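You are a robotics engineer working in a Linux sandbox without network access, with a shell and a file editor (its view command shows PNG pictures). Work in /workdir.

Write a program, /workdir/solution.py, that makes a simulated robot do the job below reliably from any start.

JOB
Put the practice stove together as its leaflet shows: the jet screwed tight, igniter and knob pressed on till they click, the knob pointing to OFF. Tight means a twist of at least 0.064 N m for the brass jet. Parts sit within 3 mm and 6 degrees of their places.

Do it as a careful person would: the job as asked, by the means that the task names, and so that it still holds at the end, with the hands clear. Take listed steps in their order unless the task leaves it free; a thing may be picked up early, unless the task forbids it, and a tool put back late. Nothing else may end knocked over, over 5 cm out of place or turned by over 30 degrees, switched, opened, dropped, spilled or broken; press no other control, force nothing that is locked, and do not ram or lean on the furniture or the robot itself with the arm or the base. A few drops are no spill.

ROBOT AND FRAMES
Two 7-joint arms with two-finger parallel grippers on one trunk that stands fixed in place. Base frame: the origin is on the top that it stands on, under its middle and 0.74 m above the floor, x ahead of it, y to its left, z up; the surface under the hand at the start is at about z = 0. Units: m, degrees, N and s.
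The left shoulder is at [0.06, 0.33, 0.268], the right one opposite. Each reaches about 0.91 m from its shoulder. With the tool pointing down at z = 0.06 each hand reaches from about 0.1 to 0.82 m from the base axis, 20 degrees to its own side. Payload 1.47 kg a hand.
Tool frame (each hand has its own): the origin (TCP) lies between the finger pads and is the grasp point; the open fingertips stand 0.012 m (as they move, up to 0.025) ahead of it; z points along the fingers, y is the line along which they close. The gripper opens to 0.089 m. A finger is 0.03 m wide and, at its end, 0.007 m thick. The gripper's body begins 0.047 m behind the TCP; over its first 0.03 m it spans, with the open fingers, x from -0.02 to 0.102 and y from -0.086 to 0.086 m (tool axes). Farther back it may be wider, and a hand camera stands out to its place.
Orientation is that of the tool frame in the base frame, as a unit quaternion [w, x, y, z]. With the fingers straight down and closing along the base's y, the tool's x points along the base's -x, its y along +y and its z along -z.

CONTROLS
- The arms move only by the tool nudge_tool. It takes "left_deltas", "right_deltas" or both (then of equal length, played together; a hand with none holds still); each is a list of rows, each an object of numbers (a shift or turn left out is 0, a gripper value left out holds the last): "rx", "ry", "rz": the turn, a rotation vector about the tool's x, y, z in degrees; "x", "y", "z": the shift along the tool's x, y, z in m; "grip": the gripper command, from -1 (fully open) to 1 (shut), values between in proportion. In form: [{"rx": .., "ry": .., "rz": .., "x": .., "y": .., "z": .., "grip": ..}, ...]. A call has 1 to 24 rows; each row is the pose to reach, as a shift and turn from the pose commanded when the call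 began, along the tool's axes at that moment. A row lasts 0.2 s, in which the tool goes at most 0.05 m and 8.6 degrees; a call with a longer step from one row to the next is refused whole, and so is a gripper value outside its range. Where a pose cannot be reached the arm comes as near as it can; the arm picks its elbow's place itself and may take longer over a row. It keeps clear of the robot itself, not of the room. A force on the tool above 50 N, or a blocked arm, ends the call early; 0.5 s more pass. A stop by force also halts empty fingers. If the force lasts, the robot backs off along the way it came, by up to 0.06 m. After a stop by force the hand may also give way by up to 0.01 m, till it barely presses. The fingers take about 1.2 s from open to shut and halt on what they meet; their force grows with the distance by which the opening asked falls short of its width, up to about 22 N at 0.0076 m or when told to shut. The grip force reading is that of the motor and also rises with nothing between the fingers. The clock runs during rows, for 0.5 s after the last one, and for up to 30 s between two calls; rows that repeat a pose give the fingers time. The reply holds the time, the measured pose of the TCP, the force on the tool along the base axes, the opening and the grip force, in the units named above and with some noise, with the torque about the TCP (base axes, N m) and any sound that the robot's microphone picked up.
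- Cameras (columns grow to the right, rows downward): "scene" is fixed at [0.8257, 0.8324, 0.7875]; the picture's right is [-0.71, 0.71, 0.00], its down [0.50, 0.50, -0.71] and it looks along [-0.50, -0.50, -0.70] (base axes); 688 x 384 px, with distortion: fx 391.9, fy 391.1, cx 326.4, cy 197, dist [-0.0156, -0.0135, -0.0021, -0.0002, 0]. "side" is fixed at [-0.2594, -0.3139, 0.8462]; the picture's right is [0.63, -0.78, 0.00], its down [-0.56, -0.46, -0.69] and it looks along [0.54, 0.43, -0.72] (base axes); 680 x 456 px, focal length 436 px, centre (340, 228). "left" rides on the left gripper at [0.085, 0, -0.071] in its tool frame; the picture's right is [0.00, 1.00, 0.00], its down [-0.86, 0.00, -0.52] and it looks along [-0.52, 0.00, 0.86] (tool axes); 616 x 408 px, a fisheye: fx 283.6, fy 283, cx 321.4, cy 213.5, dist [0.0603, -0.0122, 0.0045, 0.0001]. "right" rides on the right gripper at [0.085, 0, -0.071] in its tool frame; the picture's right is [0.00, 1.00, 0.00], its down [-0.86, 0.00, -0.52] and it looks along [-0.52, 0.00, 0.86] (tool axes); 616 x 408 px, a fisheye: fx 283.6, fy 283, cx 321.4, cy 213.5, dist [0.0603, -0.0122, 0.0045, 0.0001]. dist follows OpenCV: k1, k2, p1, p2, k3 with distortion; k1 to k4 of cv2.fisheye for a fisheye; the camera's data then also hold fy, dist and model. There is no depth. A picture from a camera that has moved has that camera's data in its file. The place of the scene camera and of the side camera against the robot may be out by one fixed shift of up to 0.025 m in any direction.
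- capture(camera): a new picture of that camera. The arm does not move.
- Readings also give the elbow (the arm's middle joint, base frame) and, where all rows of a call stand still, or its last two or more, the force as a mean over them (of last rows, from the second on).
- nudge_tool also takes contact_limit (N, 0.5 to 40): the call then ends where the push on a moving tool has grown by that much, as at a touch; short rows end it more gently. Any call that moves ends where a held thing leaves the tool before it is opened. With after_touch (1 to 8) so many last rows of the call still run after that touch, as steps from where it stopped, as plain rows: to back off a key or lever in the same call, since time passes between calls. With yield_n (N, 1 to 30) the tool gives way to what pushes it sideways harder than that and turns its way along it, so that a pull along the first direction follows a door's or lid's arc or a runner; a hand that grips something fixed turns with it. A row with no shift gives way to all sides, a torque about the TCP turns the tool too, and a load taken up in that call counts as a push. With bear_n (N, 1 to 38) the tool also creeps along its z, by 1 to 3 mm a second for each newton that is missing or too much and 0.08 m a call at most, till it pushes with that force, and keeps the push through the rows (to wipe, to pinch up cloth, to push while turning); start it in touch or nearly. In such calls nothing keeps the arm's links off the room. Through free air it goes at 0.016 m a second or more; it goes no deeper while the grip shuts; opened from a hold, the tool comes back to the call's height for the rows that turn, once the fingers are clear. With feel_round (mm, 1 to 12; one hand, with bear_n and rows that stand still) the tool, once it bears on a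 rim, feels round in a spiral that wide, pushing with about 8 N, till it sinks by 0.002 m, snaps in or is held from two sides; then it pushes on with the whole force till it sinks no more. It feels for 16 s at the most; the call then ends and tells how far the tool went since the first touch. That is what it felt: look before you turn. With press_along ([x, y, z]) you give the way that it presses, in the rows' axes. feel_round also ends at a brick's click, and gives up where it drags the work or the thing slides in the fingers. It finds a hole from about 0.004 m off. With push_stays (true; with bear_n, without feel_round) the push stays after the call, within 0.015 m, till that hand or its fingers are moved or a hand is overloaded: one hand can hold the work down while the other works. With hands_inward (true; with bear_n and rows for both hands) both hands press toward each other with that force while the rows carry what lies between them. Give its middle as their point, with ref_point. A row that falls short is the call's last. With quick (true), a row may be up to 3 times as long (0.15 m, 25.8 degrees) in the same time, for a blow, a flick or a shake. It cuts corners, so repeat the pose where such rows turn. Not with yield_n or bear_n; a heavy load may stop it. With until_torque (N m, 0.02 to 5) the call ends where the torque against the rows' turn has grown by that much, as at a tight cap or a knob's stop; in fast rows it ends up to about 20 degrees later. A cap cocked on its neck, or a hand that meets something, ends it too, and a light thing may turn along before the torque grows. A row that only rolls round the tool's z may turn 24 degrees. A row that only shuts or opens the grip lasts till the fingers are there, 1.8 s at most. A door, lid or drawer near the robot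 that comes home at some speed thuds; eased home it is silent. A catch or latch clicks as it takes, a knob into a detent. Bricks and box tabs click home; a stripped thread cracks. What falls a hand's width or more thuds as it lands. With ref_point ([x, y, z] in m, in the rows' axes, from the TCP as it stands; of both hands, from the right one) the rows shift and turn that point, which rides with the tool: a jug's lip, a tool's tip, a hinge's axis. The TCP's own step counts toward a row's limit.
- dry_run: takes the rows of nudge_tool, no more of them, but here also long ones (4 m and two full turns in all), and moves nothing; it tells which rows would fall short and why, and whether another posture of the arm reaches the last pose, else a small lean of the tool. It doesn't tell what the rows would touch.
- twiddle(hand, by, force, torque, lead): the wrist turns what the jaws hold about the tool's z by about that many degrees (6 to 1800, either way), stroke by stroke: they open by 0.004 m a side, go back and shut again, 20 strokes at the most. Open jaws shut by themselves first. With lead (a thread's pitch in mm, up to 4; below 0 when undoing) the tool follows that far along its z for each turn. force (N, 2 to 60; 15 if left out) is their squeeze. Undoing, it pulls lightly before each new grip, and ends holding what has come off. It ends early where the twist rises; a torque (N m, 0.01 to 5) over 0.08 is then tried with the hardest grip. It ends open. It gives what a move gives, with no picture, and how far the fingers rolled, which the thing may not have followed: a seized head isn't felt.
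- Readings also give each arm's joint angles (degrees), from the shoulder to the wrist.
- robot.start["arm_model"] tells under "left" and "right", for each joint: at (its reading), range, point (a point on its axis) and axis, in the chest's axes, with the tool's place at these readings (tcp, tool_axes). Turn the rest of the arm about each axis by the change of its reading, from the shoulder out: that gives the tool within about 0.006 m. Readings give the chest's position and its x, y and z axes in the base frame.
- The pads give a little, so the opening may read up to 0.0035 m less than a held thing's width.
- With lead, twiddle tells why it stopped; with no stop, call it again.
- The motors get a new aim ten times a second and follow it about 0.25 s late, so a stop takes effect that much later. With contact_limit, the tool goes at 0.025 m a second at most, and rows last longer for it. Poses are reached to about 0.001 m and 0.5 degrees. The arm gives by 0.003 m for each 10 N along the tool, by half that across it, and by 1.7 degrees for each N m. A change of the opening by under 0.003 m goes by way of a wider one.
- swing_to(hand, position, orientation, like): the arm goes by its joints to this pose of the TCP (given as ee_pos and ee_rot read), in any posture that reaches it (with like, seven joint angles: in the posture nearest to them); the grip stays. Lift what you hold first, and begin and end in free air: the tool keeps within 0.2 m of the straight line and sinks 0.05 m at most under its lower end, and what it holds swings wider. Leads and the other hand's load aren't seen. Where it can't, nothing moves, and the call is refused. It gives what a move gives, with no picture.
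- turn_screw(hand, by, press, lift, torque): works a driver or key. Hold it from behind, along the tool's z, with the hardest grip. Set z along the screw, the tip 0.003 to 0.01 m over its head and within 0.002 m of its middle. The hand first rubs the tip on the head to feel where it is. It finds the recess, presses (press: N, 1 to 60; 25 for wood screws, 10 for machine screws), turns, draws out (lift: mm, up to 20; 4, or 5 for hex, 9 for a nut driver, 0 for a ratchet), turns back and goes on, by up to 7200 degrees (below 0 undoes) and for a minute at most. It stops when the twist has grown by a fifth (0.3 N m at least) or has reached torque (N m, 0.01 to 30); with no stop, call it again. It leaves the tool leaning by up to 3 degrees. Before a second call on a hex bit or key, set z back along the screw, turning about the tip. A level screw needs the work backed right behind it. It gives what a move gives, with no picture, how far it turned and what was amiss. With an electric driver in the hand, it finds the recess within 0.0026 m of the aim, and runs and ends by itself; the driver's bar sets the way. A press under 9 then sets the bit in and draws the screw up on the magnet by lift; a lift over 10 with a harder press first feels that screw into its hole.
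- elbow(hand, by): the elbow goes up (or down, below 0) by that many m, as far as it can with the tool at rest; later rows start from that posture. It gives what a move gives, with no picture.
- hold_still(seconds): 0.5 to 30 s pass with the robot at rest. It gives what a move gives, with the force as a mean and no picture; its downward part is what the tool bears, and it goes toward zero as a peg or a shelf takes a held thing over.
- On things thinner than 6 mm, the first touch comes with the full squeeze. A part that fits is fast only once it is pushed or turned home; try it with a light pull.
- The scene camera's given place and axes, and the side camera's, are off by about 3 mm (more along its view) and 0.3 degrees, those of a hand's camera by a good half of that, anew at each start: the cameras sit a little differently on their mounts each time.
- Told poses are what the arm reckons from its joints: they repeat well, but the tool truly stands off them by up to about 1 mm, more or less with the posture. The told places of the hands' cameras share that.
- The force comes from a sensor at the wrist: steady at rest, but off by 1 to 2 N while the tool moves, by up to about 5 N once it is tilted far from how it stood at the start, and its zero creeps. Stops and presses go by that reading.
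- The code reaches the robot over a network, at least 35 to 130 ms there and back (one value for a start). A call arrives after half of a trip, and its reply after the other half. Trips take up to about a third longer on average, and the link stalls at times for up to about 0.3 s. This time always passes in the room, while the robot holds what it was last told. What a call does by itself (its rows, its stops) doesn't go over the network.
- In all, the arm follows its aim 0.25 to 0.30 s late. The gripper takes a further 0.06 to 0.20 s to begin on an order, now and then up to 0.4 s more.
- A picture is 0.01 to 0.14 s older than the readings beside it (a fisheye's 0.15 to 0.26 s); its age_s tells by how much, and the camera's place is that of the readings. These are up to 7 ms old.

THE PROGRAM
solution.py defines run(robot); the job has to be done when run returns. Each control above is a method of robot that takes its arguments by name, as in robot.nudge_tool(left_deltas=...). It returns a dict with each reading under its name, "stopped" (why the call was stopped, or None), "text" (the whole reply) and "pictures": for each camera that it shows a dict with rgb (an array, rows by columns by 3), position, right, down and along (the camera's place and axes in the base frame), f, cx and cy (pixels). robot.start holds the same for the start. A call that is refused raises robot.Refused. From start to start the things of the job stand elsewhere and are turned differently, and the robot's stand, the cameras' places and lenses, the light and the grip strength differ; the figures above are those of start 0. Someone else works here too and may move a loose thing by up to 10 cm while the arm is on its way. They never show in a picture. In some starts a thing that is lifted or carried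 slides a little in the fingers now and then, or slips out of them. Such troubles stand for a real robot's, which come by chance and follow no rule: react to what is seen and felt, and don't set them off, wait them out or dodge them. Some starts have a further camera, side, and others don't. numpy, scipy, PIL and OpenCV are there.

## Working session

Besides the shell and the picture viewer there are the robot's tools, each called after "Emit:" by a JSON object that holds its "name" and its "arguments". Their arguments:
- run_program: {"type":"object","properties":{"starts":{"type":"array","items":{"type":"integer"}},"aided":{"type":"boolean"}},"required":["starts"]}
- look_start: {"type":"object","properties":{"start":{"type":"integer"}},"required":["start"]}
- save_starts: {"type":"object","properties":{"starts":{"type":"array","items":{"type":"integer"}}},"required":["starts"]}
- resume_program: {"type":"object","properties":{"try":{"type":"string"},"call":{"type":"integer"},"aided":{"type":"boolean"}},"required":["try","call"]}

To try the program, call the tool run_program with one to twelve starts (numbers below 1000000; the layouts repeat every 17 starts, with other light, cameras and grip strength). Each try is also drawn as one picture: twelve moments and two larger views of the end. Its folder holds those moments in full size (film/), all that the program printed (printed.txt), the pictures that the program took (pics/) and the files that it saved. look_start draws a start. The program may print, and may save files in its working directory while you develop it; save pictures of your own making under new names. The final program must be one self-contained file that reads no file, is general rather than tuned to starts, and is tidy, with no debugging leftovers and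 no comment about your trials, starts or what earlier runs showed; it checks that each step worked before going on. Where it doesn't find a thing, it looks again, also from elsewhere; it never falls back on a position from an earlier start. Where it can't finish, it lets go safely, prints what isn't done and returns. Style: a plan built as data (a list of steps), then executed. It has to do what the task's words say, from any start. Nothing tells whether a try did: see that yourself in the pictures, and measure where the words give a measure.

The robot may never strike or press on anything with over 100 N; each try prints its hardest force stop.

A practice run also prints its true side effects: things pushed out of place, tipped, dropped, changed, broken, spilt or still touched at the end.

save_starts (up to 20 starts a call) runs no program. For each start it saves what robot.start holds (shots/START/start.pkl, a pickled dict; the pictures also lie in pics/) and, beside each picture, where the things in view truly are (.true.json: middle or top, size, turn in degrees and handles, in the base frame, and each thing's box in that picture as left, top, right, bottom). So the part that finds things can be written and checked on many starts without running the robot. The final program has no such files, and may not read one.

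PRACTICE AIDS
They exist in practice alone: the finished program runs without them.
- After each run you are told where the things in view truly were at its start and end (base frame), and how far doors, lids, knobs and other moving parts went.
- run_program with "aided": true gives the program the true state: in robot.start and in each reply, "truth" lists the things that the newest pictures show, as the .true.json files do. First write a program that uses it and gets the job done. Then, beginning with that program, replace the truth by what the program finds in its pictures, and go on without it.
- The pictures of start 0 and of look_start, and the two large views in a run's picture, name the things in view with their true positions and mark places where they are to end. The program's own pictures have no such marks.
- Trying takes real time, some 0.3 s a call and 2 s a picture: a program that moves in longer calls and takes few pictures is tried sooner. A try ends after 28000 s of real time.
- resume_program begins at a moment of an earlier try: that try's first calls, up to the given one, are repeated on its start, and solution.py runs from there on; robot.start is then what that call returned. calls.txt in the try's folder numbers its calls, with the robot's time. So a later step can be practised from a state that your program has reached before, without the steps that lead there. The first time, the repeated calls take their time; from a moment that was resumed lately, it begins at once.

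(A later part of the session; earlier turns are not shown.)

```bash
cd /workdir && ls && wc -l src/*.py && cat dev/build.sh && cat src/00_head.py src/10_geometry.py src/20_kinematics.py
```

```text
dev
pics
runs
shots
solution.py
src
start0
v
   10 src/00_head.py
   70 src/10_geometry.py
  147 src/20_kinematics.py
  262 src/30_camera.py
   52 src/35_search.py
  252 src/40_motion.py
  181 src/50_things.py
  190 src/60_bench.py
  242 src/70_work.py
   53 src/90_plan.py
 1459 total
#!/bin/bash
# usage: build.sh extra files...
cd /workdir; cat src/[0-9]*.py "$@" > solution.py; python3 -c "import ast;ast.parse(open('/workdir/solution.py').read())"
import itertools
from dataclasses import dataclass, field, replace

import cv2
import numpy as np
from numpy.linalg import inv, norm
from scipy import ndimage
from scipy.sparse.csgraph import dijkstra
from scipy.spatial.transform import Rotation

# ---------------------------------------------------------------- geometry

UP = np.array([0.0, 0.0, 1.0])
TOOL_DOWN = np.diag([-1.0, 1.0, -1.0])


def spin(vector):
    """Rotation matrix of a rotation vector in degrees."""
    return Rotation.from_rotvec(vector, degrees=True).as_matrix()


def unspin(matrix):
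    return Rotation.from_matrix(matrix).as_rotvec(degrees=True)


def frame(position=(0, 0, 0), rotation=np.eye(3)):
    pose = np.eye(4)
    pose[:3, :3], pose[:3, 3] = rotation, position
    return pose


def upright(x=0.0, y=0.0, z=0.0, yaw=0.0):
    return frame((x, y, z), spin((0, 0, yaw)))


def tool_pose(position, yaw, pitch=0.0, roll=0.0):
    """Fingers down; at yaw 0 the camera sits toward -x, and a pitch of 31 makes it look straight down."""
    return frame(position, spin((0, 0, yaw)) @ TOOL_DOWN @ spin((0, pitch, 0)) @ spin((roll, 0, 0)))


def moved(pose, shift):
    """The pose shifted along the axes that it is given in."""
    return frame(pose[:3, 3] + shift, pose[:3, :3])


def apply(pose, points):
    return np.asarray(points, float) @ pose[:3, :3].T + pose[:3, 3]


def yaw_of(pose):
    return np.degrees(np.arctan2(pose[1, 0], pose[0, 0]))


def tilt_of(pose):
    return np.degrees(np.arccos(np.clip(pose[2, 2], -1, 1)))


def wrap(angle):
    return (angle + 180.0) % 360.0 - 180.0


def apart(a, b):
    """Level distance between two poses."""
    return norm(a[:2, 3] - b[:2, 3])


def circle(radius, z, x=0.0, y=0.0, count=36):
    angle = np.linspace(0, 2 * np.pi, count, endpoint=False)
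    return np.c_[x + radius * np.cos(angle), y + radius * np.sin(angle), np.full(count, z)]


def lathe(*profile, x=0.0, y=0.0, count=36):
    """Corners of a round body with these (radius, height) pairs."""
    return np.vstack([circle(radius, z, x, y, count) for radius, z in profile])


def box(xs, ys, zs):
    return np.array(list(itertools.product(xs, ys, zs)), float)


# ---------------------------------------------------------------- the arms' shape and reach

FULL_OPENING = 0.089
FINGER_HALF_WIDTH = 0.015

# Balls round the right arm as it stands straight up: link, x, y, z from the shoulder, radius. The left mirrors it.
ARM_BALLS = np.array([
    (0, 0, 0, -0.27, 0.064), (0, -0.06, 0, -0.24, 0.035), (0, 0, 0, -0.22, 0.05), (0, 0, 0, -0.19, 0.05),
    (0, 0, 0, -0.16, 0.05), (0, 0, 0, -0.13, 0.05), (1, 0, 0, -0.1, 0.05), (1, 0, 0, -0.07, 0.05),
    (1, 0, 0, -0.035, 0.052), (1, 0, 0, 0, 0.054), (2, 0, 0.06, 0, 0.058), (2, 0, 0.065, 0.06, 0.052),
    (2, 0, 0.055, 0.11, 0.055), (2, 0, 0, 0.12, 0.05), (2, 0, 0, 0.175, 0.05), (3, 0.015, -0.01, 0.235, 0.056),
    (3, 0.0525, 0.005, 0.293, 0.056), (4, 0.0525, -0.055, 0.293, 0.055), (4, 0.01, -0.055, 0.345, 0.055),
    (4, -0.025, -0.02, 0.39, 0.056), (4, -0.025, 0, 0.44, 0.046), (5, -0.025, -0.005, 0.49, 0.045),
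    (5, -0.025, -0.05, 0.535, 0.04), (5, -0.025, -0.06, 0.585, 0.038), (5, -0.025, -0.05, 0.635, 0.042),
    (6, -0.03, 0, 0.635, 0.046), (6, -0.07, 0, 0.64, 0.046), (6, -0.101, 0, 0.625, 0.044),
    (6, -0.101, 0, 0.67, 0.044)])
# Balls round the gripper's body and its camera: x, y, z in the tool frame, radius.
HAND_BALLS = np.array([
    (0, 0, -0.175, 0.045), (0, -0.012, -0.135, 0.042), (0, 0.012, -0.135, 0.042), (0, -0.02, -0.1, 0.037),
    (0, 0.02, -0.1, 0.037), (-0.04, 0, -0.1, 0.027), (0.055, 0, -0.113, 0.012), (0.093, 0, -0.084, 0.024),
    *((x, y, -0.062, 0.017) for x in (-0.013, 0.013) for y in (-0.038, -0.013, 0.013, 0.038))])


def fingertip(opening):
    """How far the fingertips stand ahead of the TCP; they swing on 55 mm links."""
    return 0.0253 - 1.05 * (0.055 - np.sqrt(0.055 ** 2 - (opening / 2 - 0.01) ** 2))


def hand_balls(opening):
    tip, side = fingertip(opening), opening / 2
    knuckle = np.array([np.interp(opening, (0, 0.045, 0.089), values)
                        for values in ((0.044, 0.064, 0.078), (-0.042, -0.049, -0.067))])
    root = np.array([side + 0.009, tip - 0.05])
    finger = [(x, side + 0.004, tip - 0.009, 0.005) for x in (-0.011, 0, 0.011)]
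    finger += [(x, side + 0.006, tip - back, 0.008) for x in (-0.008, 0.008) for back in (0.02, 0.034)]
    finger += [(0, *(root + share * (knuckle - root)), 0.012) for share in (0, 0.5, 1)]
    return np.vstack([HAND_BALLS, finger, np.array(finger) * (1, -1, 1, 1)])


@dataclass
class Solid:
    """A box, or an upright cylinder, that the arms keep clear of."""
    pose: np.ndarray
    half: tuple
    round: bool = False

    @staticmethod
    def block(pose, xs, ys, zs):
        low, high = np.array([xs, ys, zs]).T
        return Solid(pose @ frame((low + high) / 2), (high - low) / 2)

    @staticmethod
    def drum(pose, radius, height):
        return Solid(pose @ upright(z=height / 2), (radius, radius, height / 2), True)

    def distance(self, points):
        local = np.abs((points - self.pose[:3, 3]) @ self.pose[:3, :3])
        if self.round:
            local = np.stack([np.hypot(local[..., 0], local[..., 1]), local[..., 2]], -1)
        gap = local - self.half[-local.shape[-1]:]
        return norm(np.maximum(gap, 0), axis=-1) + np.minimum(gap.max(-1), 0)


TRUNK = [Solid.drum(upright(), 0.054, 0.09), Solid.block(upright(), (-0.12, 0.045), (-0.035, 0.035), (0.05, 0.16)),
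         Solid.drum(upright(-0.085), 0.06, 0.9)]


class Chain:
    """Kinematics of one arm, for many postures at once. Angles are the joints' readings."""

    def __init__(self, start, name):
        model = start["arm_model"][name]
        chest = frame(start["chest position"], np.array(start["chest axes"]).T)
        self.limits = np.array(model["range"], float)
        self.points = apply(chest, model["point"])
        self.axes = np.array(model["axis"]) @ chest[:3, :3].T
        self.axes /= norm(self.axes, axis=1, keepdims=True)
        self.tcp = chest @ frame(model["tcp"], Rotation.from_matrix(np.array(model["tool_axes"]).T).as_matrix())
        straight = self.links(-np.array([model["at"]]))[0]
        self.points = np.array([apply(link, point) for link, point in zip(straight, self.points)])
        self.axes = np.array([link[:3, :3] @ axis for link, axis in zip(straight, self.axes)])
        self.tcp = straight[-1] @ self.tcp
        self.shoulder = self.points[0]
        self.sense = np.sign(self.axes[0, 2])

    def links(self, postures):
        """How each of the eight links has moved from the straight posture."""
        links = np.tile(np.eye(4), (len(postures), 8, 1, 1))
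        for joint, (point, axis) in enumerate(zip(self.points, self.axes)):
            angle = np.radians(postures[:, joint])[:, None, None]
            cross = np.cross(np.eye(3), axis)
            step = links[:, joint + 1]
            step[:, :3, :3] += np.sin(angle) * cross + (1 - np.cos(angle)) * (cross @ cross)
            step[:, :3, 3] = point - step[:, :3, :3] @ point
            links[:, joint + 1] = links[:, joint] @ step
        return links

    def pose(self, posture):
        return self.links(np.array([posture]))[0, -1] @ self.tcp

    def solve(self, poses, seeds, rounds=30):
        """Postures near the seeds, with the third joint kept, and which of them reach their poses."""
        postures, free = np.array(seeds, float), [0, 1, 3, 4, 5, 6]
        for _ in range(rounds):
            links = self.links(postures)
            tool = links[:, -1] @ self.tcp
            turn = Rotation.from_matrix(poses[:, :3, :3] @ tool[:, :3, :3].transpose(0, 2, 1)).as_rotvec()
            error = np.c_[poses[:, :3, 3] - tool[:, :3, 3], 0.25 * turn]
            links = links[:, free]
            axes = np.einsum("njab,jb->nja", links[..., :3, :3], self.axes[free])
            points = np.einsum("njab,jb->nja", links[..., :3, :3], self.points[free]) + links[..., :3, 3]
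            slope = np.concatenate([np.cross(axes, tool[:, None, :3, 3] - points), 0.25 * axes], axis=2)
            step = np.linalg.solve(slope @ slope.transpose(0, 2, 1) + 2e-4 * np.eye(6), slope @ error[..., None])
            step = np.degrees(step[..., 0])
            postures[:, free] += step * np.minimum(1, 25 / (np.abs(step).max(1, keepdims=True) + 1e-9))
        postures[:, ::2] = wrap(postures[:, ::2])
        return postures, (norm(error, axis=1) < 2e-4) & (self.play(postures) > 4) & (postures[:, 3] > 25)

    def play(self, postures):
        """Degrees to the nearest joint limit."""
        return np.minimum(postures - self.limits[:, 0], self.limits[:, 1] - postures).min(-1)

    def postures_for(self, poses, twists=(0, -25, 25, -55, 55), wrists=(0, 165, -165)):
        """Postures that reach the poses, and the index of the pose for each."""
        index, seeds = [], []
        for number, pose in enumerate(poses):
            offset = pose[:3, 3] - 0.25 * pose[:3, 2] - self.shoulder
            bearing = np.degrees(np.arctan2(offset[1], offset[0]))
            lean, bend = (np.interp(norm(offset[:2]), (0.15, 0.4, 0.7), ends) for ends in ((-45, -10, 50), (165, 135, 55)))
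            for twist, wrist in itertools.product(twists, wrists):
                roll = self.sense * (bearing - yaw_of(pose)) + wrist
                seeds.append((self.sense * bearing - twist, lean, twist, bend, wrist,
                              (180 - lean - bend) * np.cos(np.radians(wrist)), roll))
                index.append(number)
        postures, good = self.solve(np.array(poses)[index], seeds)
        return postures[good], np.array(index)[good]

    def balls(self, postures, tool_balls):
        """Centres (posture, ball, 3) and radii of the balls round the arm, then of those that ride with the tool."""
        link = np.r_[ARM_BALLS[:, 0].astype(int), np.full(len(tool_balls), 7)]
        centres = np.vstack([ARM_BALLS[:, 1:4] * (1, self.sense, 1) + self.shoulder,
                             apply(self.tcp, tool_balls[:, :3])])
        links = self.links(postures)[:, link]
        return (np.einsum("nkab,kb->nka", links[..., :3, :3], centres) + links[..., :3, 3],
                np.r_[ARM_BALLS[:, 4], tool_balls[:, 3]])
```

```bash
cd /workdir && cat src/30_camera.py src/35_search.py
```

```text
# ---------------------------------------------------------------- pictures

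CAMERA_MOUNT = frame((0.085, 0, -0.071), np.array([[0, 1, 0], [-0.8555, 0, -0.5178], [-0.5178, 0, 0.8555]]).T)
TABLE_COLOUR = np.array([0.76, 1.0, 0.835])

# Which pixels may belong to a material, from their lightness and their shares of red and of blue against green.
COLOURS = {
    "table": lambda light, red, blue: (red < 0.88) & (blue > 0.66) & (blue < 0.97) & (light > 0.2),
    "brass": lambda light, red, blue: (blue < 0.62) & (red > 0.75) & (red < 1.7) & (light > 0.12),
    "wood": lambda light, red, blue: (red > 1.11) & (red < 1.7) & (blue > 0.5) & (blue < 0.85),
    "red": lambda light, red, blue: red > 1.5,
    "black": lambda light, red, blue: (red > 0.88) & (red < 1.2) & (blue > 0.8) & (light < 0.62) | (light < 0.2),
    "grey": lambda light, red, blue: (red > 0.88) & (red < 1.12) & (blue > 0.8) | (light < 0.2),
    "white": lambda light, red, blue: (red > 0.88) & (red < 1.12) & (blue > 0.8) & (light > 0.55),
    "pale": lambda light, red, blue: (red > 0.9) & (red < 1.15) & (blue > 0.72) & (light > 0.9),
    "lightest": lambda light, red, blue: (red > 0.95) & (light > 0.6),
}
# Weights of red, green and blue that make a thing stand out against what lies round it.
TONES = {"dark": (-0.33, -0.34, -0.33), "light": (0.33, 0.34, 0.33), "brass": (1.0, 0.0, -1.0),
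         "red": (1.0, -1.0, 0.0), "not green": (1.5, -2.5, 1.0)}


def camera_aimed(target, distance, yaw, pitch):
    """The tool pose whose camera looks at a point from this distance."""
    pose = tool_pose((0, 0, 0), yaw, pitch)
    return moved(pose, target - apply(pose @ CAMERA_MOUNT, (0, 0, distance)))


def finger_shape(opening):
    """Convex pieces that hold the two fingers, in the tool frame."""
    tip, side = fingertip(opening), opening / 2
    knuckle = np.interp(opening, (0, 0.045, 0.089), (0.044, 0.064, 0.078))
    pieces = [box((-0.015, 0.015), (side, side + 0.007), (tip - 0.05, tip)),
              box((-0.016, 0.016), (side + 0.002, side + 0.0135), (tip - 0.05, tip - 0.016)),
              np.vstack([box((-0.014, 0.014), (side + 0.003, side + 0.018), (tip - 0.06, tip - 0.04)),
                         box((-0.008, 0.012), (knuckle + 0.008,), (-0.075, -0.042))])]
    return pieces + [piece * (1, -1, 1) for piece in pieces]


class View:
    """One picture of a hand's fisheye camera, with its colours set against the table's."""

    def __init__(self, picture, arm):
        self.arm = arm
        axes = np.array([picture["right"], picture["down"], picture["along"]]).T
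        self.told = frame(picture["position"], Rotation.from_matrix(axes).as_matrix())
        self.tool, self.opening = arm.pose, arm.opening
        self.robot_balls = [each.chain.balls(each.posture[None], HAND_BALLS if each is not arm else NO_BALLS)
                            for each in arm.rig.arms]
        self.focal, self.centre = np.array([picture["f"], picture["fy"]]), np.array([picture["cx"], picture["cy"]])
        self.bend = np.array([picture["dist"][3], 0, picture["dist"][2], 0, picture["dist"][1], 0,
                              picture["dist"][0], 0, 1, 0])
        rgb = picture["rgb"].astype(np.float32)
        self.size = rgb.shape[:2]
        sample = rgb[::4, ::4].reshape(-1, 3)
        green = sample[(sample[:, 0] < 0.9 * sample[:, 1]) & (sample[:, 2] < 0.92 * sample[:, 1]) & (sample[:, 1] > 30)]
        if len(green) > 1500 or arm.balance is None:
            arm.balance = TABLE_COLOUR / np.median(green if len(green) else sample, axis=0)
        self.rgb = rgb * arm.balance.astype(np.float32)
        self.masks = {}

    @property
    def pose(self):
        return self.told @ self.arm.mount_error

    def pixels(self, points):
        """Where points of the camera's frame appear."""
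        across = norm(points[..., :2], axis=-1, keepdims=True) + 1e-12
        angle = np.minimum(np.arctan2(across, points[..., 2:]), 1.7)
        return self.centre + self.focal * points[..., :2] / across * np.polyval(self.bend, angle)

    def project(self, points):
        return self.pixels(apply(inv(self.pose), points))

    def rays(self, pixels):
        """Directions in the base frame."""
        flat = (pixels - self.centre) / self.focal
        radius = norm(flat, axis=-1, keepdims=True) + 1e-12
        angles = np.linspace(0, 1.7, 300)
        angle = np.interp(radius, np.polyval(self.bend, angles), angles)
        return np.concatenate([flat / radius * np.sin(angle), np.cos(angle)], -1) @ self.pose[:3, :3].T

    def at_height(self, pixels, height):
        rays, eye = self.rays(pixels), self.pose[:3, 3]
        return eye + rays * (height - eye[2]) / np.minimum(rays[..., 2:], -1e-3)

    def read(self, mask, pixels, outside=False):
        """The mask's values at these pixels."""
        column, row = np.rint(pixels[..., 0]).astype(int), np.rint(pixels[..., 1]).astype(int)
        inside = (column >= 0) & (row >= 0) & (column < self.size[1]) & (row < self.size[0])
        return np.where(inside, mask[row * inside, column * inside], outside)

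    def sample(self, mask, pixels):
        """The mask's values at a grid of pixels, blended."""
        return cv2.remap(mask.astype(np.float32), pixels, None, cv2.INTER_LINEAR)

    def colour(self, name):
        if name.startswith("not "):
            return ~self.colour(name[4:])
        if name not in self.masks:
            red, green, blue = cv2.split(cv2.GaussianBlur(self.rgb, (0, 0), 0.8) + 0.01)
            self.masks[name] = COLOURS[name](green, red / green, blue / green)
        return self.masks[name]

    def lacks(self, colour, points, hidden):
        """Whether most of the points that are in view fail to show this colour."""
        pixels = self.project(points)
        shown = self.read(self.colour(colour), pixels[~self.read(hidden, pixels, True)])
        return len(shown) > 3 and shown.mean() < 0.5

    def outline(self, points, spacing):
        """Even samples round a convex body given in the camera's frame, as weights of its corners."""
        ahead = (points / norm(points, axis=1, keepdims=True)).mean(0)
        across = np.cross(ahead, (0, 1, 0.01))
        flat = points @ np.c_[across, np.cross(ahead, across)] / np.maximum(points @ ahead, 1e-4)[:, None]
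        first = cv2.convexHull(flat.astype(np.float32), returnPoints=False)[:, 0]
        second = np.roll(first, -1)
        lengths = norm(self.pixels(points[second]) - self.pixels(points[first]), axis=1) + 1e-9
        ends = np.cumsum(lengths)
        along = np.linspace(0, ends[-1], max(24, int(ends[-1] / spacing)), endpoint=False)
        side = np.searchsorted(ends, along, side="right")
        return first[side], second[side], 1 - (ends[side] - along)[:, None] / lengths[side, None]

    def polygon(self, points, pose):
        points = apply(inv(self.pose) @ pose, points)
        first, second, share = self.outline(points, 2)
        return self.pixels(points[first] * (1 - share) + points[second] * share)

    def fill(self, bodies, pose, grow=0):
        """The pixels that convex bodies cover."""
        mask = np.zeros(self.size, np.uint8)
        for body in bodies:
            cv2.fillPoly(mask, [np.rint(self.polygon(body, pose) * 8).astype(np.int32)], 1, shift=3)
        if grow:
            mask = cv2.dilate(mask, cv2.getStructuringElement(cv2.MORPH_ELLIPSE, (2 * grow + 1, 2 * grow + 1)))
        return mask.astype(bool)

    def blind(self):
        """The pixels that show the gripper or the lens's dark border."""
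        if "blind" not in self.masks:
            row, column = np.indices(self.size)
            border = (np.hypot(column - self.centre[0], row - self.centre[1]) > 318) | (row > 378)
            self.masks["blind"] = border | self.fill(finger_shape(self.opening), self.tool,
                                                     2 if self.arm.calibrated else 8)
        return self.masks["blind"]

    def covered(self, solids, above=0.0, margin=0.003):
        """The pixels that are blind, or show the robot or one of these solids above a height."""
        row, column = np.indices(self.size)[:, 1::3, 1::3]
        rays, eye = self.rays(np.stack([column, row], -1)), self.pose[:3, 3]
        hit, end = np.zeros(row.shape, bool), (above + margin - eye[2]) / np.minimum(rays[..., 2], -1e-3)
        for solid in [*TRUNK, *solids]:
            start, way = apply(inv(solid.pose), eye), rays @ solid.pose[:3, :3] + 1e-12
            near, far = np.sort([(sign * (np.array(solid.half) + margin) - start) / way for sign in (-1, 1)], axis=0)
            hit |= np.maximum(near.max(-1), 0) < np.minimum(far.min(-1), end)
        for (centres,), radii in self.robot_balls:
            hit |= (rays @ (centres - eye).T > np.sqrt(np.maximum(norm(centres - eye, axis=1) ** 2 - radii ** 2, 0))).any(-1)
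        return self.blind() | cv2.resize(hit.astype(np.uint8), self.size[::-1], interpolation=cv2.INTER_NEAREST).astype(bool)

    def edges(self, pixels, normals, tone, reach):
        """How far out along each normal the strongest edge lies, and its strength."""
        steps = np.arange(-reach - 1, reach + 1.01, 0.25)
        profile = 0
        for aside in (-0.7, 0, 0.7):
            spots = ((pixels + aside * normals[:, ::-1] * (1, -1))[:, None]
                     + steps[:, None] * normals[:, None]).astype(np.float32)
            profile = profile + cv2.remap(self.rgb, spots[..., 0], spots[..., 1], cv2.INTER_CUBIC) / 3
        slope = 4 * ndimage.gaussian_filter1d(profile, 2.5, axis=1, order=1, mode="nearest")[:, 3:-3]
        slope = norm(slope, axis=2) / 1.7 if tone == "any" else -slope @ TONES[tone]
        before, peak, after = slope[:, :-2], slope[:, 1:-1], slope[:, 2:]
        best = (np.arange(len(slope)), np.where((peak >= before) & (peak >= after), peak, 0).argmax(1))
        before, peak, after = before[best], peak[best], after[best]
        offset = 0.125 * np.clip((before - after) / np.minimum(before - 2 * peak + after, -1e-9), -2, 2)
        return steps[4:-4][best[1]] + offset, peak * (peak >= before) * (peak >= after)


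# ---------------------------------------------------------------- fitting shapes to pictures

@dataclass
class Piece:
    """A convex piece of a thing; its outline is an edge in the picture where no solid piece covers it."""
    points: np.ndarray
    tone: str = None
    solid: bool = True
    lowest: float = -1.0


@dataclass
class Fit:
    pose: np.ndarray
    support: float
    count: int


def nudged(change):
    return frame(change[:3], spin(change[3:6]))


def edge_samples(view, pieces, seen_as, hidden, reach):
    """Points on the pieces' outlines (in their own frame), with their normals and their edges in the picture."""
    pose = view.pose @ seen_as
    covers = [cv2.erode(view.fill([piece.points], pose).astype(np.uint8), None).astype(bool)
              if piece.solid and len(pieces) > 1 else None for piece in pieces]
    found = []
    for piece in pieces:
        corners = apply(seen_as, piece.points)
        if piece.tone is None or corners[:, 2].min() < 0.01:
            continue
        first, second, share = view.outline(corners, 2.5)
        points = piece.points[first] * (1 - share) + piece.points[second] * share
        pixels = view.pixels(apply(seen_as, points))
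        normals = view.pixels(apply(seen_as, points + 0.01 * (piece.points[second] - piece.points[first]))) - pixels
        normals = normals[:, ::-1] * (1, -1) / (norm(normals, axis=1, keepdims=True) + 1e-12)
        normals *= np.sign(((pixels - pixels.mean(0)) * normals).sum())
        keep = (points[:, 2] > piece.lowest) & ~view.read(hidden, pixels + 2 * normals, True)
        keep &= ~view.read(hidden, pixels - normals, True)
        for other, cover in zip(pieces, covers):
            if piece.solid and cover is not None and other is not piece:
                keep &= ~view.read(cover, pixels + 2 * normals)
        if keep.any():
            offset, strength = view.edges(pixels[keep], normals[keep], piece.tone, reach)
            found.append((points[keep], normals[keep], pixels[keep] + offset[:, None] * normals[keep], strength))
    if not found:
        return np.zeros((0, 3)), np.zeros((0, 2)), np.zeros((0, 2)), np.zeros(0)
    return [np.concatenate(column) for column in zip(*found)]


def solve_outlines(views, pieces, seen_as, spread, reach, hidden=None):
    """The changes that lay the pieces' outlines on the pictures' edges, the share that fits, and their count.

    seen_as(changes) gives the thing's pose in each camera's frame; spread is how large each change is likely to be."""
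    hidden = hidden or [view.blind() for view in views]
    spread, scaled = np.r_[spread, 0.3], np.zeros(len(spread) + 1)
    for reach in (*np.geomspace(reach, 2, 4), 2):
        samples = [edge_samples(view, pieces, pose, mask, reach)
                   for view, pose, mask in zip(views, seen_as(scaled * spread), hidden)]
        trust = np.clip(np.concatenate([sample[3] for sample in samples]) / 0.03 - 0.5, 0, 1)

        def misses(trial):
            return np.concatenate([((view.pixels(apply(pose, points)) - edge) * normals).sum(1) + trial[-1] * spread[-1]
                                   for view, pose, (points, normals, edge, _)
                                   in zip(views, seen_as(trial * spread), samples)])

        miss = misses(scaled)
        slope = np.array([misses(scaled + 0.01 * unit) - miss for unit in np.eye(len(scaled))]).T / 0.01
        step = np.zeros(len(scaled))
        for width in np.geomspace(reach, 0.2 * reach, 10):
            weight = trust / (1 + ((miss + slope @ step) / width) ** 2)
            step = -np.linalg.solve(slope.T @ (slope * weight[:, None]) + np.eye(len(scaled)),
                                    slope.T @ (weight * miss) + scaled)
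        scaled += step
    fitting = (np.abs(misses(scaled)) < 0.8) & (trust > 0.3)
    return (scaled * spread)[:-1], fitting.sum() / max(len(fitting), 1), len(fitting)


def fit(views, pieces, pose, spread, reach=5, hidden=None):
    """Refines a thing's pose. spread holds the likely shifts (m) and turns (degrees) along its own axes."""
    change, support, count = solve_outlines(
        views, pieces, lambda change: [inv(view.pose) @ pose @ nudged(change) for view in views], spread, reach, hidden)
    return Fit(pose @ nudged(change), support, count)


# ---------------------------------------------------------------- searching pictures

class Overhead:
    """Pictures laid together as maps of a stretch of the table, at any height."""

    def __init__(self, views, hidden, middle, half, cell):
        self.views, self.hidden, self.cell = views, hidden, cell
        xs, ys = (centre + np.arange(-size, size, cell) for centre, size in zip(middle, half))
        self.grid = np.stack(np.meshgrid(xs, ys, 0, indexing="ij"), -1)[:, :, 0].astype(np.float32)
        self.sights, self.layers = {}, {}

    def sight(self, level):
        """For each view, where the cells appear in it and how well it shows them."""
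        if level not in self.sights:
            self.sights[level] = []
            for view, hidden in zip(self.views, self.hidden):
                points = self.grid + np.float32(level * self.cell * UP)
                pixels = view.project(points).astype(np.float32)
                nearness = (0.5 / norm(points - view.pose[:3, 3], axis=-1)) ** 4
                self.sights[level].append((pixels, (nearness * view.sample(~hidden, pixels)).astype(np.float32)))
        return self.sights[level]

    def layer(self, colour, level):
        """How surely each cell has this colour; a cell that no view shows gets a low guess."""
        if (colour, level) not in self.layers:
            votes, seen = 0.003, 0.01
            for view, (pixels, weight) in zip(self.views, self.sight(level)):
                votes, seen = votes + weight * view.sample(view.colour(colour), pixels), seen + weight
            self.layers[colour, level] = votes / seen
        return self.layers[colour, level]

    def scores(self, spots, pose):
        """For each cell, how well a thing that stands there shows the colours of its spots."""
        score, (rows, columns) = 1, self.grid.shape[:2]
        for colour, points in spots:
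            total = np.zeros((rows, columns), np.float32)
            for row, column, level in np.rint(apply(pose, points) / self.cell).astype(int):
                layer = self.layer(colour, level)[max(row, 0):max(rows + row, 0), max(column, 0):max(columns + column, 0)]
                total[max(-row, 0):, max(-column, 0):][:layer.shape[0], :layer.shape[1]] += layer[:rows, :columns]
            score = score * total / len(points)
        return cv2.GaussianBlur(score, (0, 0), 1)

    def best(self, spots, yaws, allowed=True, height=0.0):
        """The likeliest place of a thing, as (score, pose)."""
        found = []
        for yaw in yaws:
            scores = self.scores(spots, upright(z=height, yaw=yaw)) * allowed
            cell = np.unravel_index(scores.argmax(), scores.shape)
            found.append((scores[cell], upright(*self.grid[cell][:2], height, yaw)))
        return max(found, key=lambda each: each[0])
```

```bash
cd /workdir && cat src/40_motion.py src/50_things.py
```

```text
# ---------------------------------------------------------------- moving the arms

SELF_MARGIN = 0.018
NO_BALLS = np.zeros((0, 4))
LOWER_ARM = np.flatnonzero(ARM_BALLS[:, 0] <= 2)
FIRST_MOVING = np.flatnonzero(ARM_BALLS[:, 0] >= 2)[0]
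FIRST_OUTER = np.flatnonzero(ARM_BALLS[:, 0] >= 5)[0]


class Trouble(Exception):
    """Something went wrong that another attempt may mend."""


class Dropped(Trouble):
    """The held part has left the fingers."""


class Missing(Trouble):
    """The part is not where it was seen."""


class Rig:
    """The robot, its newest readings and the things that its arms must keep clear of."""

    def __init__(self, robot):
        self.robot = robot
        self.now = dict(robot.start)
        self.solids, self.heard = {}, ""
        self.arms = [Arm(self, "left"), Arm(self, "right")]

    def call(self, control, **arguments):
        reply = getattr(self.robot, control)(**arguments)
        self.now.update(reply)
        self.heard += "".join(line for line in reply["text"].splitlines() if line.startswith("heard"))
        return reply

    def obstacles(self, without=()):
        return [solid for name, group in self.solids.items() if name not in without for solid in group]


class Arm:
    def __init__(self, rig, name):
        self.rig, self.name = rig, name
        self.chain = Chain(rig.robot.start, name)
        self.mount_error, self.calibrated, self.balance = np.eye(4), False, None
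        self.load, self.held_width = NO_BALLS, None
        self.side = np.sign(self.chain.shoulder[1])
        self.rest = np.array([-35.0, -35, 0, 135, 0, 80, -90])

    def reading(self, name):
        return np.array(self.rig.now[f"{self.name}_{name}"], float)

    @property
    def other(self):
        return next(arm for arm in self.rig.arms if arm is not self)

    @property
    def posture(self):
        return self.reading("joint angles")

    @property
    def opening(self):
        return float(np.clip(self.reading("opening"), 0, FULL_OPENING))

    @property
    def pose(self):
        return frame(self.reading("ee_pos"), Rotation.from_quat(np.roll(self.reading("ee_rot"), -1)).as_matrix())

    def tool_balls(self):
        return np.vstack([hand_balls(self.opening), self.load])

    def take(self, load):
        """Notes that the fingers now hold a load, given as balls in the tool frame, or nothing."""
        self.load, self.held_width = (NO_BALLS, None) if load is None else (load, self.opening)

    def clearance(self, postures, tool_balls, obstacles, other_posture=None):
        """For each posture, the least gap to the obstacles and, beyond the margin it keeps, to the robot itself."""
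        centres, radii = self.chain.balls(postures, tool_balls)
        others, other_radii = self.other.chain.balls(
            np.array([self.other.posture if other_posture is None else other_posture]), self.other.tool_balls())

        def between(first, first_radii, second, second_radii):
            squares = ((first ** 2).sum(-1)[:, :, None] + (second ** 2).sum(-1)[:, None]
                       - 2 * first @ second.transpose(0, 2, 1))
            return (np.sqrt(np.maximum(squares, 0)) - first_radii[:, None] - second_radii).min((1, 2))

        moving, moving_radii = centres[:, FIRST_MOVING:], radii[FIRST_MOVING:]
        own = [between(moving, moving_radii, others, other_radii),
               between(centres[:, FIRST_OUTER:], radii[FIRST_OUTER:], centres[:, LOWER_ARM], radii[LOWER_ARM]),
               *((solid.distance(moving) - moving_radii).min(1) for solid in TRUNK)]
        fingers = 0.03 * (moving_radii < 0.009)
        return np.min([3 * (np.min(own, axis=0) - SELF_MARGIN), (moving[..., 2] - moving_radii + fingers).min(1),
                       *((solid.distance(moving) - moving_radii).min(1) for solid in obstacles)], axis=0)

    def awkwardness(self, postures):
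        """Plain postures, with the elbow up and no joint near its limit, cost least."""
        near_limit = np.maximum(0, 1 - self.chain.play(postures) / 8) + np.maximum(0, np.abs(postures[:, 6]) - 135) / 25
        return (np.abs(postures[:, 2]) / 80 + np.abs(postures[:, 4]) / 120 + near_limit
                + np.maximum(0, 55 - postures[:, 3]) / 30)

    def options(self, poses, tool_balls, obstacles, back_off=0.0, wrist=None):
        """Clear postures for the poses, best first, as (cost, index of the pose, posture).

        With back_off, the way up from the pose must be clear as well; the posture is that of its upper end.
        With wrist, the sixth joint has to bend to that side."""
        postures, index = self.chain.postures_for(poses)
        if wrist is not None:
            keep = postures[:, 5] * wrist > 0
            postures, index = postures[keep], index[keep]
        gap, cost = np.full(len(index), np.inf), np.zeros(len(index))
        for rise in np.linspace(0, back_off, 1 + int(np.ceil(back_off / 0.04))):
            if not len(index):
                return []
            raised = np.array([moved(poses[number], rise * UP) for number in index])
            postures, good = self.chain.solve(raised, postures, rounds=6)
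            gap = np.minimum(gap, self.clearance(postures, tool_balls, obstacles, self.other.rest))
            cost = np.maximum(cost, self.awkwardness(postures))
            good &= gap > 0.002
            postures, index, gap, cost = postures[good], index[good], gap[good], cost[good]
        cost += 2 * np.maximum(0, 1 - gap / 0.025) ** 2
        return [(cost[number], index[number], postures[number]) for number in np.argsort(cost)]

    def detours(self, start, goal):
        """Postures worth passing through: along the way at several heights, and round the shoulder higher up."""
        low, high = sorted(self.chain.pose(end)[2, 3] for end in (start, goal))
        poses, seeds = [], []
        for share, pull in [*itertools.product((0, 1), (0, -0.4)), *itertools.product((0.25, 0.5, 0.75), (0, 0.3))]:
            seed = start + share * (goal - start)
            pose = self.chain.pose(seed)
            pose[:2, 3] += pull * (self.chain.shoulder[:2] - pose[:2, 3])
            for height in (low, high, high + 0.05, high + 0.12, high + 0.22):
                poses.append(frame((*pose[:2, 3], height), pose[:3, :3]))
                seeds.append(seed)
        raised, good = self.chain.solve(np.array(poses), seeds, rounds=12)
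        ring = [(bearing, lean, 0, bend, 0, 180 - lean - bend, end[6]) if end[5] > 0 else
                (bearing, lean, 0, bend, 165 * np.sign(end[4]), lean + bend - 180, end[6])
                for bearing in np.linspace(start[0], goal[0], 3) for lean, bend in ((-45, 140), (-15, 110))
                for end in (start, goal)]
        return np.vstack([raised[good], ring])

    def route(self, goal):
        """The shortest clear way by the joints to a posture, as a list of postures; None if there is none."""
        start, balls, obstacles = self.posture, self.tool_balls(), self.rig.obstacles()
        nodes = np.vstack([start, goal, self.detours(start, goal)])
        room = self.clearance(nodes, balls, obstacles)
        useful = (room > min(0.025, room[:2].min() + 0.005)) | (np.arange(len(nodes)) < 2)
        nodes, room = nodes[useful], room[useful]
        lengths = norm((nodes[:, None] - nodes) * (1, 1.5, 1, 1, 0.7, 0.7, 0.2), axis=2) + 4
        if len(self.load):
            heights = (self.chain.links(nodes)[:, -1] @ self.chain.tcp)[:, 2, 3]
            lengths *= 0.1 + heights[:, None] + heights
        checked = set()
        while True:
            distance, before = dijkstra(lengths, indices=0, return_predecessors=True)
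            if not np.isfinite(distance[1]):
                return None
            path = [1]
            while path[0] != 0:
                path.insert(0, before[path[0]])
            for a, b in set(zip(path, path[1:])) - checked:
                steps = np.linspace(nodes[a], nodes[b], 3 + int(np.abs(nodes[a] - nodes[b]).max() / 2.5))
                tcp = (self.chain.links(steps)[:, -1] @ self.chain.tcp)[:, :3, 3]
                needed = np.minimum.reduce([np.full(len(steps), 0.025),
                                            room[a] - 0.002 + 0.15 * norm(tcp - tcp[0], axis=1),
                                            room[b] - 0.002 + 0.15 * norm(tcp - tcp[-1], axis=1)])
                checked.add((a, b))
                if (self.clearance(steps, balls, obstacles) < needed).any():
                    lengths[a, b] = np.inf
            if np.isfinite(lengths[path[:-1], path[1:]]).all():
                return list(nodes[path[1:]])

    def check(self, reply):
        if self.held_width is not None and ("left the tool" in (reply["stopped"] or "")
                                            or self.opening < min(0.5 * self.held_width, self.held_width - 0.001)):
            raise Dropped("the part slipped out of the fingers")
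        return reply

    def travel(self, goal):
        """Goes to a posture through free air; False if no way is found."""
        if np.abs(self.posture - goal).max() < 1.5 and apart(self.pose, self.chain.pose(goal)) < 0.001:
            return True
        way = self.route(goal)
        if way is None:
            return False
        for node in way:
            start = self.posture
            stride = (15, 15, 15, 15, 30, 30, 60) if len(self.load) else (45, 45, 45, 45, 45, 45, 360)
            shares = list(np.linspace(0, 1, 2 + int((np.abs(node - start) / stride).max()))[1:])
            if start[5] * node[5] < 0:
                shares.append(start[5] / (start[5] - node[5]))
            for share in sorted(shares):
                posture = start + share * (node - start)
                pose = self.chain.pose(posture)
                try:
                    reply = self.rig.call("swing_to", hand=self.name, position=pose[:3, 3].tolist(),
                                          orientation=np.roll(Rotation.from_matrix(pose[:3, :3]).as_quat(), 1).tolist(),
                                          like=posture.tolist())
                except self.rig.robot.Refused:
                    return False
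                if self.check(reply)["stopped"]:
                    raise Trouble(f"the {self.name} arm was stopped on its way: {reply['stopped']}")
        return True

    def park(self):
        if np.abs(self.posture - self.rest).max() > 5 and not self.travel(self.rest):
            raise Trouble(f"the {self.name} arm finds no way to its rest")

    def go_to_any(self, poses):
        """Goes to the handiest of the poses; returns it, or None."""
        self.other.park()
        wrist = None if self.held_width is None else self.posture[5]
        options = self.options(poses, self.tool_balls(), self.rig.obstacles(), wrist=wrist)
        options.sort(key=lambda option: option[0] + np.abs(option[2] - self.posture).max() / 150)
        for _, number, posture in options[:8]:
            if self.travel(posture):
                return poses[number]
        return None

    def rows_to(self, pose, step):
        change = inv(self.pose) @ pose
        change = np.r_[change[:3, 3], unspin(change[:3, :3])]
        count = int(np.ceil(max(norm(change[:3]) / step, norm(change[3:]) / 8, 0.01)))
        count = min(count, 24)
        return [dict(zip(("x", "y", "z", "rx", "ry", "rz"), (change * row / count).tolist()))
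                for row in range(1, count + 1)]

    def nudge(self, rows, **how):
        return self.check(self.rig.call("nudge_tool", **{f"{self.name}_deltas": rows}, **how))

    def move(self, pose, step=0.02, **how):
        """Moves the tool in a straight line; True if it met something."""
        return bool(self.nudge(self.rows_to(pose, step), **how)["stopped"])

    def settle(self, pose):
        """Moves to a pose nearby as exactly as the arm can."""
        for _ in range(3):
            self.move(pose)
            miss = inv(self.pose) @ pose
            if norm(miss[:3, 3]) < 0.00025 and norm(unspin(miss[:3, :3])) < 0.3:
                return
        if norm(miss[:3, 3]) > 0.002:
            raise Trouble(f"the {self.name} arm does not reach its aim")

    def set_opening(self, opening):
        if abs(self.opening - opening) > 0.001:
            self.nudge([{"grip": float(np.clip(1 - 2 * opening / FULL_OPENING, -1, 1))}])

    def look(self):
        self.rig.call("hold_still", seconds=0.5)
        return View(self.rig.call("capture", camera=self.name)["pictures"][self.name], self)


# ---------------------------------------------------------------- the things (shapes in mm)

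MM = 0.001


def turned(*profile, tone=None, **how):
    return Piece(MM * lathe(*profile, count=48), tone, **how)


def rim(radius, height, tone):
    return turned((radius, height), tone=tone, solid=False)


def slab(xs, ys, zs, tone=None, **how):
    return Piece(MM * box(xs, ys, zs), tone, **how)


def prism(corners, ys, tone=None, **how):
    """A flat piece with these (x, z) corners."""
    return Piece(MM * np.array([(x, y, z) for x, z in corners for y in ys], float), tone, **how)


def placed(pose, pieces):
    return [replace(piece, points=apply(pose, piece.points)) for piece in pieces]


def border(points, margin, height, count=20):
    """Even spots round the outline that the points have from above."""
    grown = (points[:, None, :2] + circle(margin, 0, count=16)[:, :2]).reshape(-1, 2)
    hull = cv2.convexHull(grown.astype(np.float32))[:, 0]
    hull = np.vstack([hull, hull[:1]])
    ends = np.r_[0, np.cumsum(norm(np.diff(hull, axis=0), axis=1))]
    along = np.linspace(0, ends[-1], count, endpoint=False)
    return np.c_[np.interp(along, ends, hull[:, 0]), np.interp(along, ends, hull[:, 1]), np.full(count, height)]


@dataclass
class Fixture:
    """A thing that stays where it is: the colours that spots on it show, its outlines, and the room it takes."""
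    name: str
    spots: list
    pieces: list
    blocks: list

    def solids(self, pose):
        return [Solid.block(pose @ place, *(MM * np.array(extent))) for place, extent in self.blocks]


# The stove's frame lies under the burner's middle; x runs from the spindle toward the OFF mark.
STOVE_HEIGHT = 0.07
STOVE_TOP = ((-112, 112), (-196, 112))
SOCKETS = [upright(yaw=45 + 90 * number) @ upright(0.112, z=STOVE_HEIGHT, yaw=180) for number in range(4)]
STOVE = Fixture(
    "stove",
    [("pale", MM * box((-100, -35, 35, 100), (-185, -120, -30, 30, 102), (70,))),
     ("black", np.array([apply(socket, (0, 0, 0.016)) for socket in SOCKETS])),
     ("not pale", border(MM * box(*STOVE_TOP, (0,)), 0.02, 0.05, 30))],
    [*(placed(socket, [slab((-14.35, 14.35), (-8.35, 8.35), (0, 23.4), "dark", lowest=0.074)])[0] for socket in SOCKETS),
     Piece(MM * np.array([(21.5, -150, 70), (29, -146, 70), (29, -154, 70)]), "red")],
    [(upright(), (*STOVE_TOP, (0, 70))), (upright(), ((-9, 9), (-224, -196), (20, 50))),
     *((socket, ((-14.4, 14.4), (-8.4, 8.4), (0, 23.4))) for socket in SOCKETS)])

# The leaflet's frame lies under the middle of its lower edge; it leans back along x.
LEAFLET_LEAN = frame(rotation=spin((0, 27, 0)))
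LEAFLET = Fixture(
    "leaflet",
    [("pale", apply(LEAFLET_LEAN, MM * box((0,), np.linspace(-200, 200, 6), (10, 100, 200, 288)))),
     ("not table", MM * np.r_[box((8,), np.linspace(-202, 202, 8), (0,)), box((70, 130, 185), (-202, 202), (0,))]),
     ("table", MM * box((-8,), np.linspace(-200, 200, 8), (0,))),
     ("table", MM * box((0, 30, 60), (-220, 220), (0,)))],
    placed(LEAFLET_LEAN, [slab((0,), (-210, 210), (0, 297), "light")]),
    [(LEAFLET_LEAN, ((0, 6), (-210, 210), (0, 297))), (upright(), ((0, 193), (-210, 210), (0, 4))),
     (upright(), ((100, 193), (-210, 210), (0, 200)))])

# The holder's x runs along the prongs' arms.
SLOTS = [frame((-0.025, y, 0.0078), spin((0, 2, 0))) for y in (-0.075, -0.025, 0.025, 0.075)]
HOLDER = Fixture(
    "prong holder",
    [("wood", MM * np.r_[box((0, 35), (-93, -50, 0, 50, 93), (8,)), box((-24,), (-93, -50, 0, 50, 93), (32,))]),
     ("not wood", border(MM * box((-45, 45), (-100, 100), (0,)), 0.012, 0.012))],
    [], [(upright(), ((-45, 45), (-100, 100), (0, 36)))])


@dataclass
class Part:
    """A loose part, in a frame at the middle of its foot.

    core holds points inside its material and bore the radius of its hole. It looks the same after a turn by
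    symmetry degrees (0 if it is round). The pads hold it where it has this width: out from its axis by reach,
    with the fingertips at the height tips and the tool turned by one of the turns."""
    colour: str
    pieces: list
    core: np.ndarray
    width: float
    tips: float
    reach: float = 0.0
    turns: tuple = (0,)
    bore: float = 0.0
    symmetry: int = 0
    marks: list = field(default_factory=list)

    @property
    def corners(self):
        return np.vstack([piece.points for piece in self.pieces])

    @property
    def size(self):
        return self.corners.max(0)

    @property
    def alike(self):
        return [upright(yaw=yaw) for yaw in range(0, 360, self.symmetry or 30)]

    def spots(self, rest, ground):
        """The colours that show on and round the part as it rests."""
        corners = apply(rest, self.corners)
        height = np.ptp(corners[:, 2])
        margin = min(0.004 + 0.25 * height, 0.013)
        around = border(corners, margin, apply(rest, self.core)[:, 2].mean())
        if self.bore and abs(rest[2, 2]) > 0.9:
            around = np.r_[around, apply(rest, circle(self.bore - margin, height / 2, count=8))]
        return [(self.colour, apply(rest, self.core)), (ground, around),
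                *((colour, apply(rest, points)) for colour, points in self.marks if rest[2, 2] > 0.9)]

    def solids(self, pose):
        if self is PRONG:
            return [Solid.block(pose, *zip(piece.points.min(0), piece.points.max(0))) for piece in self.pieces]
        return [Solid.drum(pose, self.size[0], self.size[2])]

    def balls(self, grip):
        """Balls round the part in the frame of the tool that holds it."""
        points = np.unique(np.round(np.r_[self.corners, self.core] / 0.012) * 0.012, axis=0)
        return np.c_[apply(inv(grip), points), np.full(len(points), 0.009)]

    def grips(self, pitch=0.0):
        """Poses of the tool in the part's frame. A leaning tool holds it near the pads' lower corner."""
        aside = 0.0 if self.bore else np.clip(pitch / 15, -1, 1) * 0.008
        tips = self.tips + (FINGER_HALF_WIDTH - abs(aside)) * abs(np.sin(np.radians(pitch)))
        return [alike @ tool_pose((self.reach, 0, tips), turn, pitch) @ frame((aside, 0, -fingertip(self.width)))
                for alike in self.alike for turn in self.turns]


IGNITER = Part("white", [turned((6.5, 0), (6.5, 11.4), (3.3, 27.9), tone="any"), turned((1, 27), (1, 34))],
               MM * lathe((3, 6), (2, 14), (0, 22), count=4), width=0.013, tips=0.005)
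JET = Part("brass",
           [Piece(MM * np.r_[apply(upright(yaw=30), lathe((8, 0), (8, 10.6), count=6)), lathe((3.1, 16))], "any"),
            rim(3.1, 16, "light")],
           MM * lathe((4, 4), (3, 10), count=6), width=0.014, tips=0.003, turns=(90,), symmetry=60)
DRIP_RING = Part("not table",
                 [rim(88.5, 13.2, "any"), rim(86.3, 13.2, "dark"), rim(65.8, 3.1, "dark"), turned((86, 0), solid=False)],
                 MM * lathe((72, 5), (83, 10), count=16), width=0.003, tips=0.006, reach=0.087, turns=(90, -90),
                 bore=0.066)
CUP = Part("grey",
           [turned((43.7, 0), (43.7, 23.6)), rim(43.7, 23.6, "any"), rim(36.3, 23.6, "any"), rim(13.9, 35.5, "any"),
            rim(9.5, 35.5, "dark"), slab((40, 57.6), (8.3, 11.7), (0, 11.8), "any"),
            slab((40, 57.6), (-11.7, -8.3), (0, 11.8), "any")],
           MM * np.r_[lathe((40, 22), (25, 12), count=12), box((48, 52, 56), (-10, 10), (11,))],
           width=0.0275, tips=0.018, turns=tuple(range(0, 360, 30)), symmetry=360)
FLAME_RING = Part("brass", [rim(45.8, 17.2, "any"), rim(30.2, 17.2, "any"), turned((35, 0), (45.8, 6), solid=False)],
                  MM * lathe((34, 13), (42, 13), count=12), width=0.019, tips=0.009, reach=0.0365, turns=(90, -90),
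                  bore=0.03)
COVER = Part("black",
             [turned((48.2, 5.8), (48.2, 9.5), tone="any"), rim(25.2, 9.7, "any"), turned((29, 0), solid=False)],
             MM * lathe((30, 8), (44, 8), count=12), width=0.028, tips=0.005, reach=0.034, turns=(90, -90), bore=0.025)
CROWN = Part("brass", [turned((19.8, 0), (19.8, 22), tone="any"), rim(19.8, 22, "any"), rim(12.2, 22, "any")],
             MM * lathe((16, 12), (16, 19), count=10), width=0.04, tips=0.014)
CAP = Part("black", [turned((21.5, 5.7), (21.5, 10.5), (10, 13), tone="dark"), turned((11, 0), solid=False)],
           MM * lathe((8, 8), (17, 8), count=10), width=0.043, tips=0.004)
PRONG = Part("black",
             [prism([(-10, 0), (10, 0), (10, 71.7), (-4, 71.7), (-10, 65)], (-5, 5), "dark"),
              prism([(0, 49.2), (72.4, 65.3), (72.4, 71.7), (0, 71.7)], (-5, 5), "dark")],
             MM * np.r_[box((-5, 5), (0,), (38, 51, 64)), box(np.linspace(16, 70, 6), (0,), (68,))],
             width=0.01, tips=0.054, reach=0.008, turns=(0, 180), symmetry=360)
KNOB = Part("red",
            [turned((18.9, 0), (18.9, 7.9), tone="red"),
             prism([(-17.7, 6), (17.7, 6), (17.7, 24.4), (15.5, 26.9), (-15.5, 26.9), (-17.7, 24.4)], (-5.9, 5.9), "red"),
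             slab((2.7, 15.9), (-1.7, 1.7), (26.9,), "light", solid=False)],
            MM * np.r_[circle(14, 5, count=10), box((-14, -7), (-3, 3), (24,))], width=0.013, tips=0.013,
            turns=(0, 180), symmetry=360, marks=[("lightest", MM * box((6, 10, 14), (0,), (27,)))])
```

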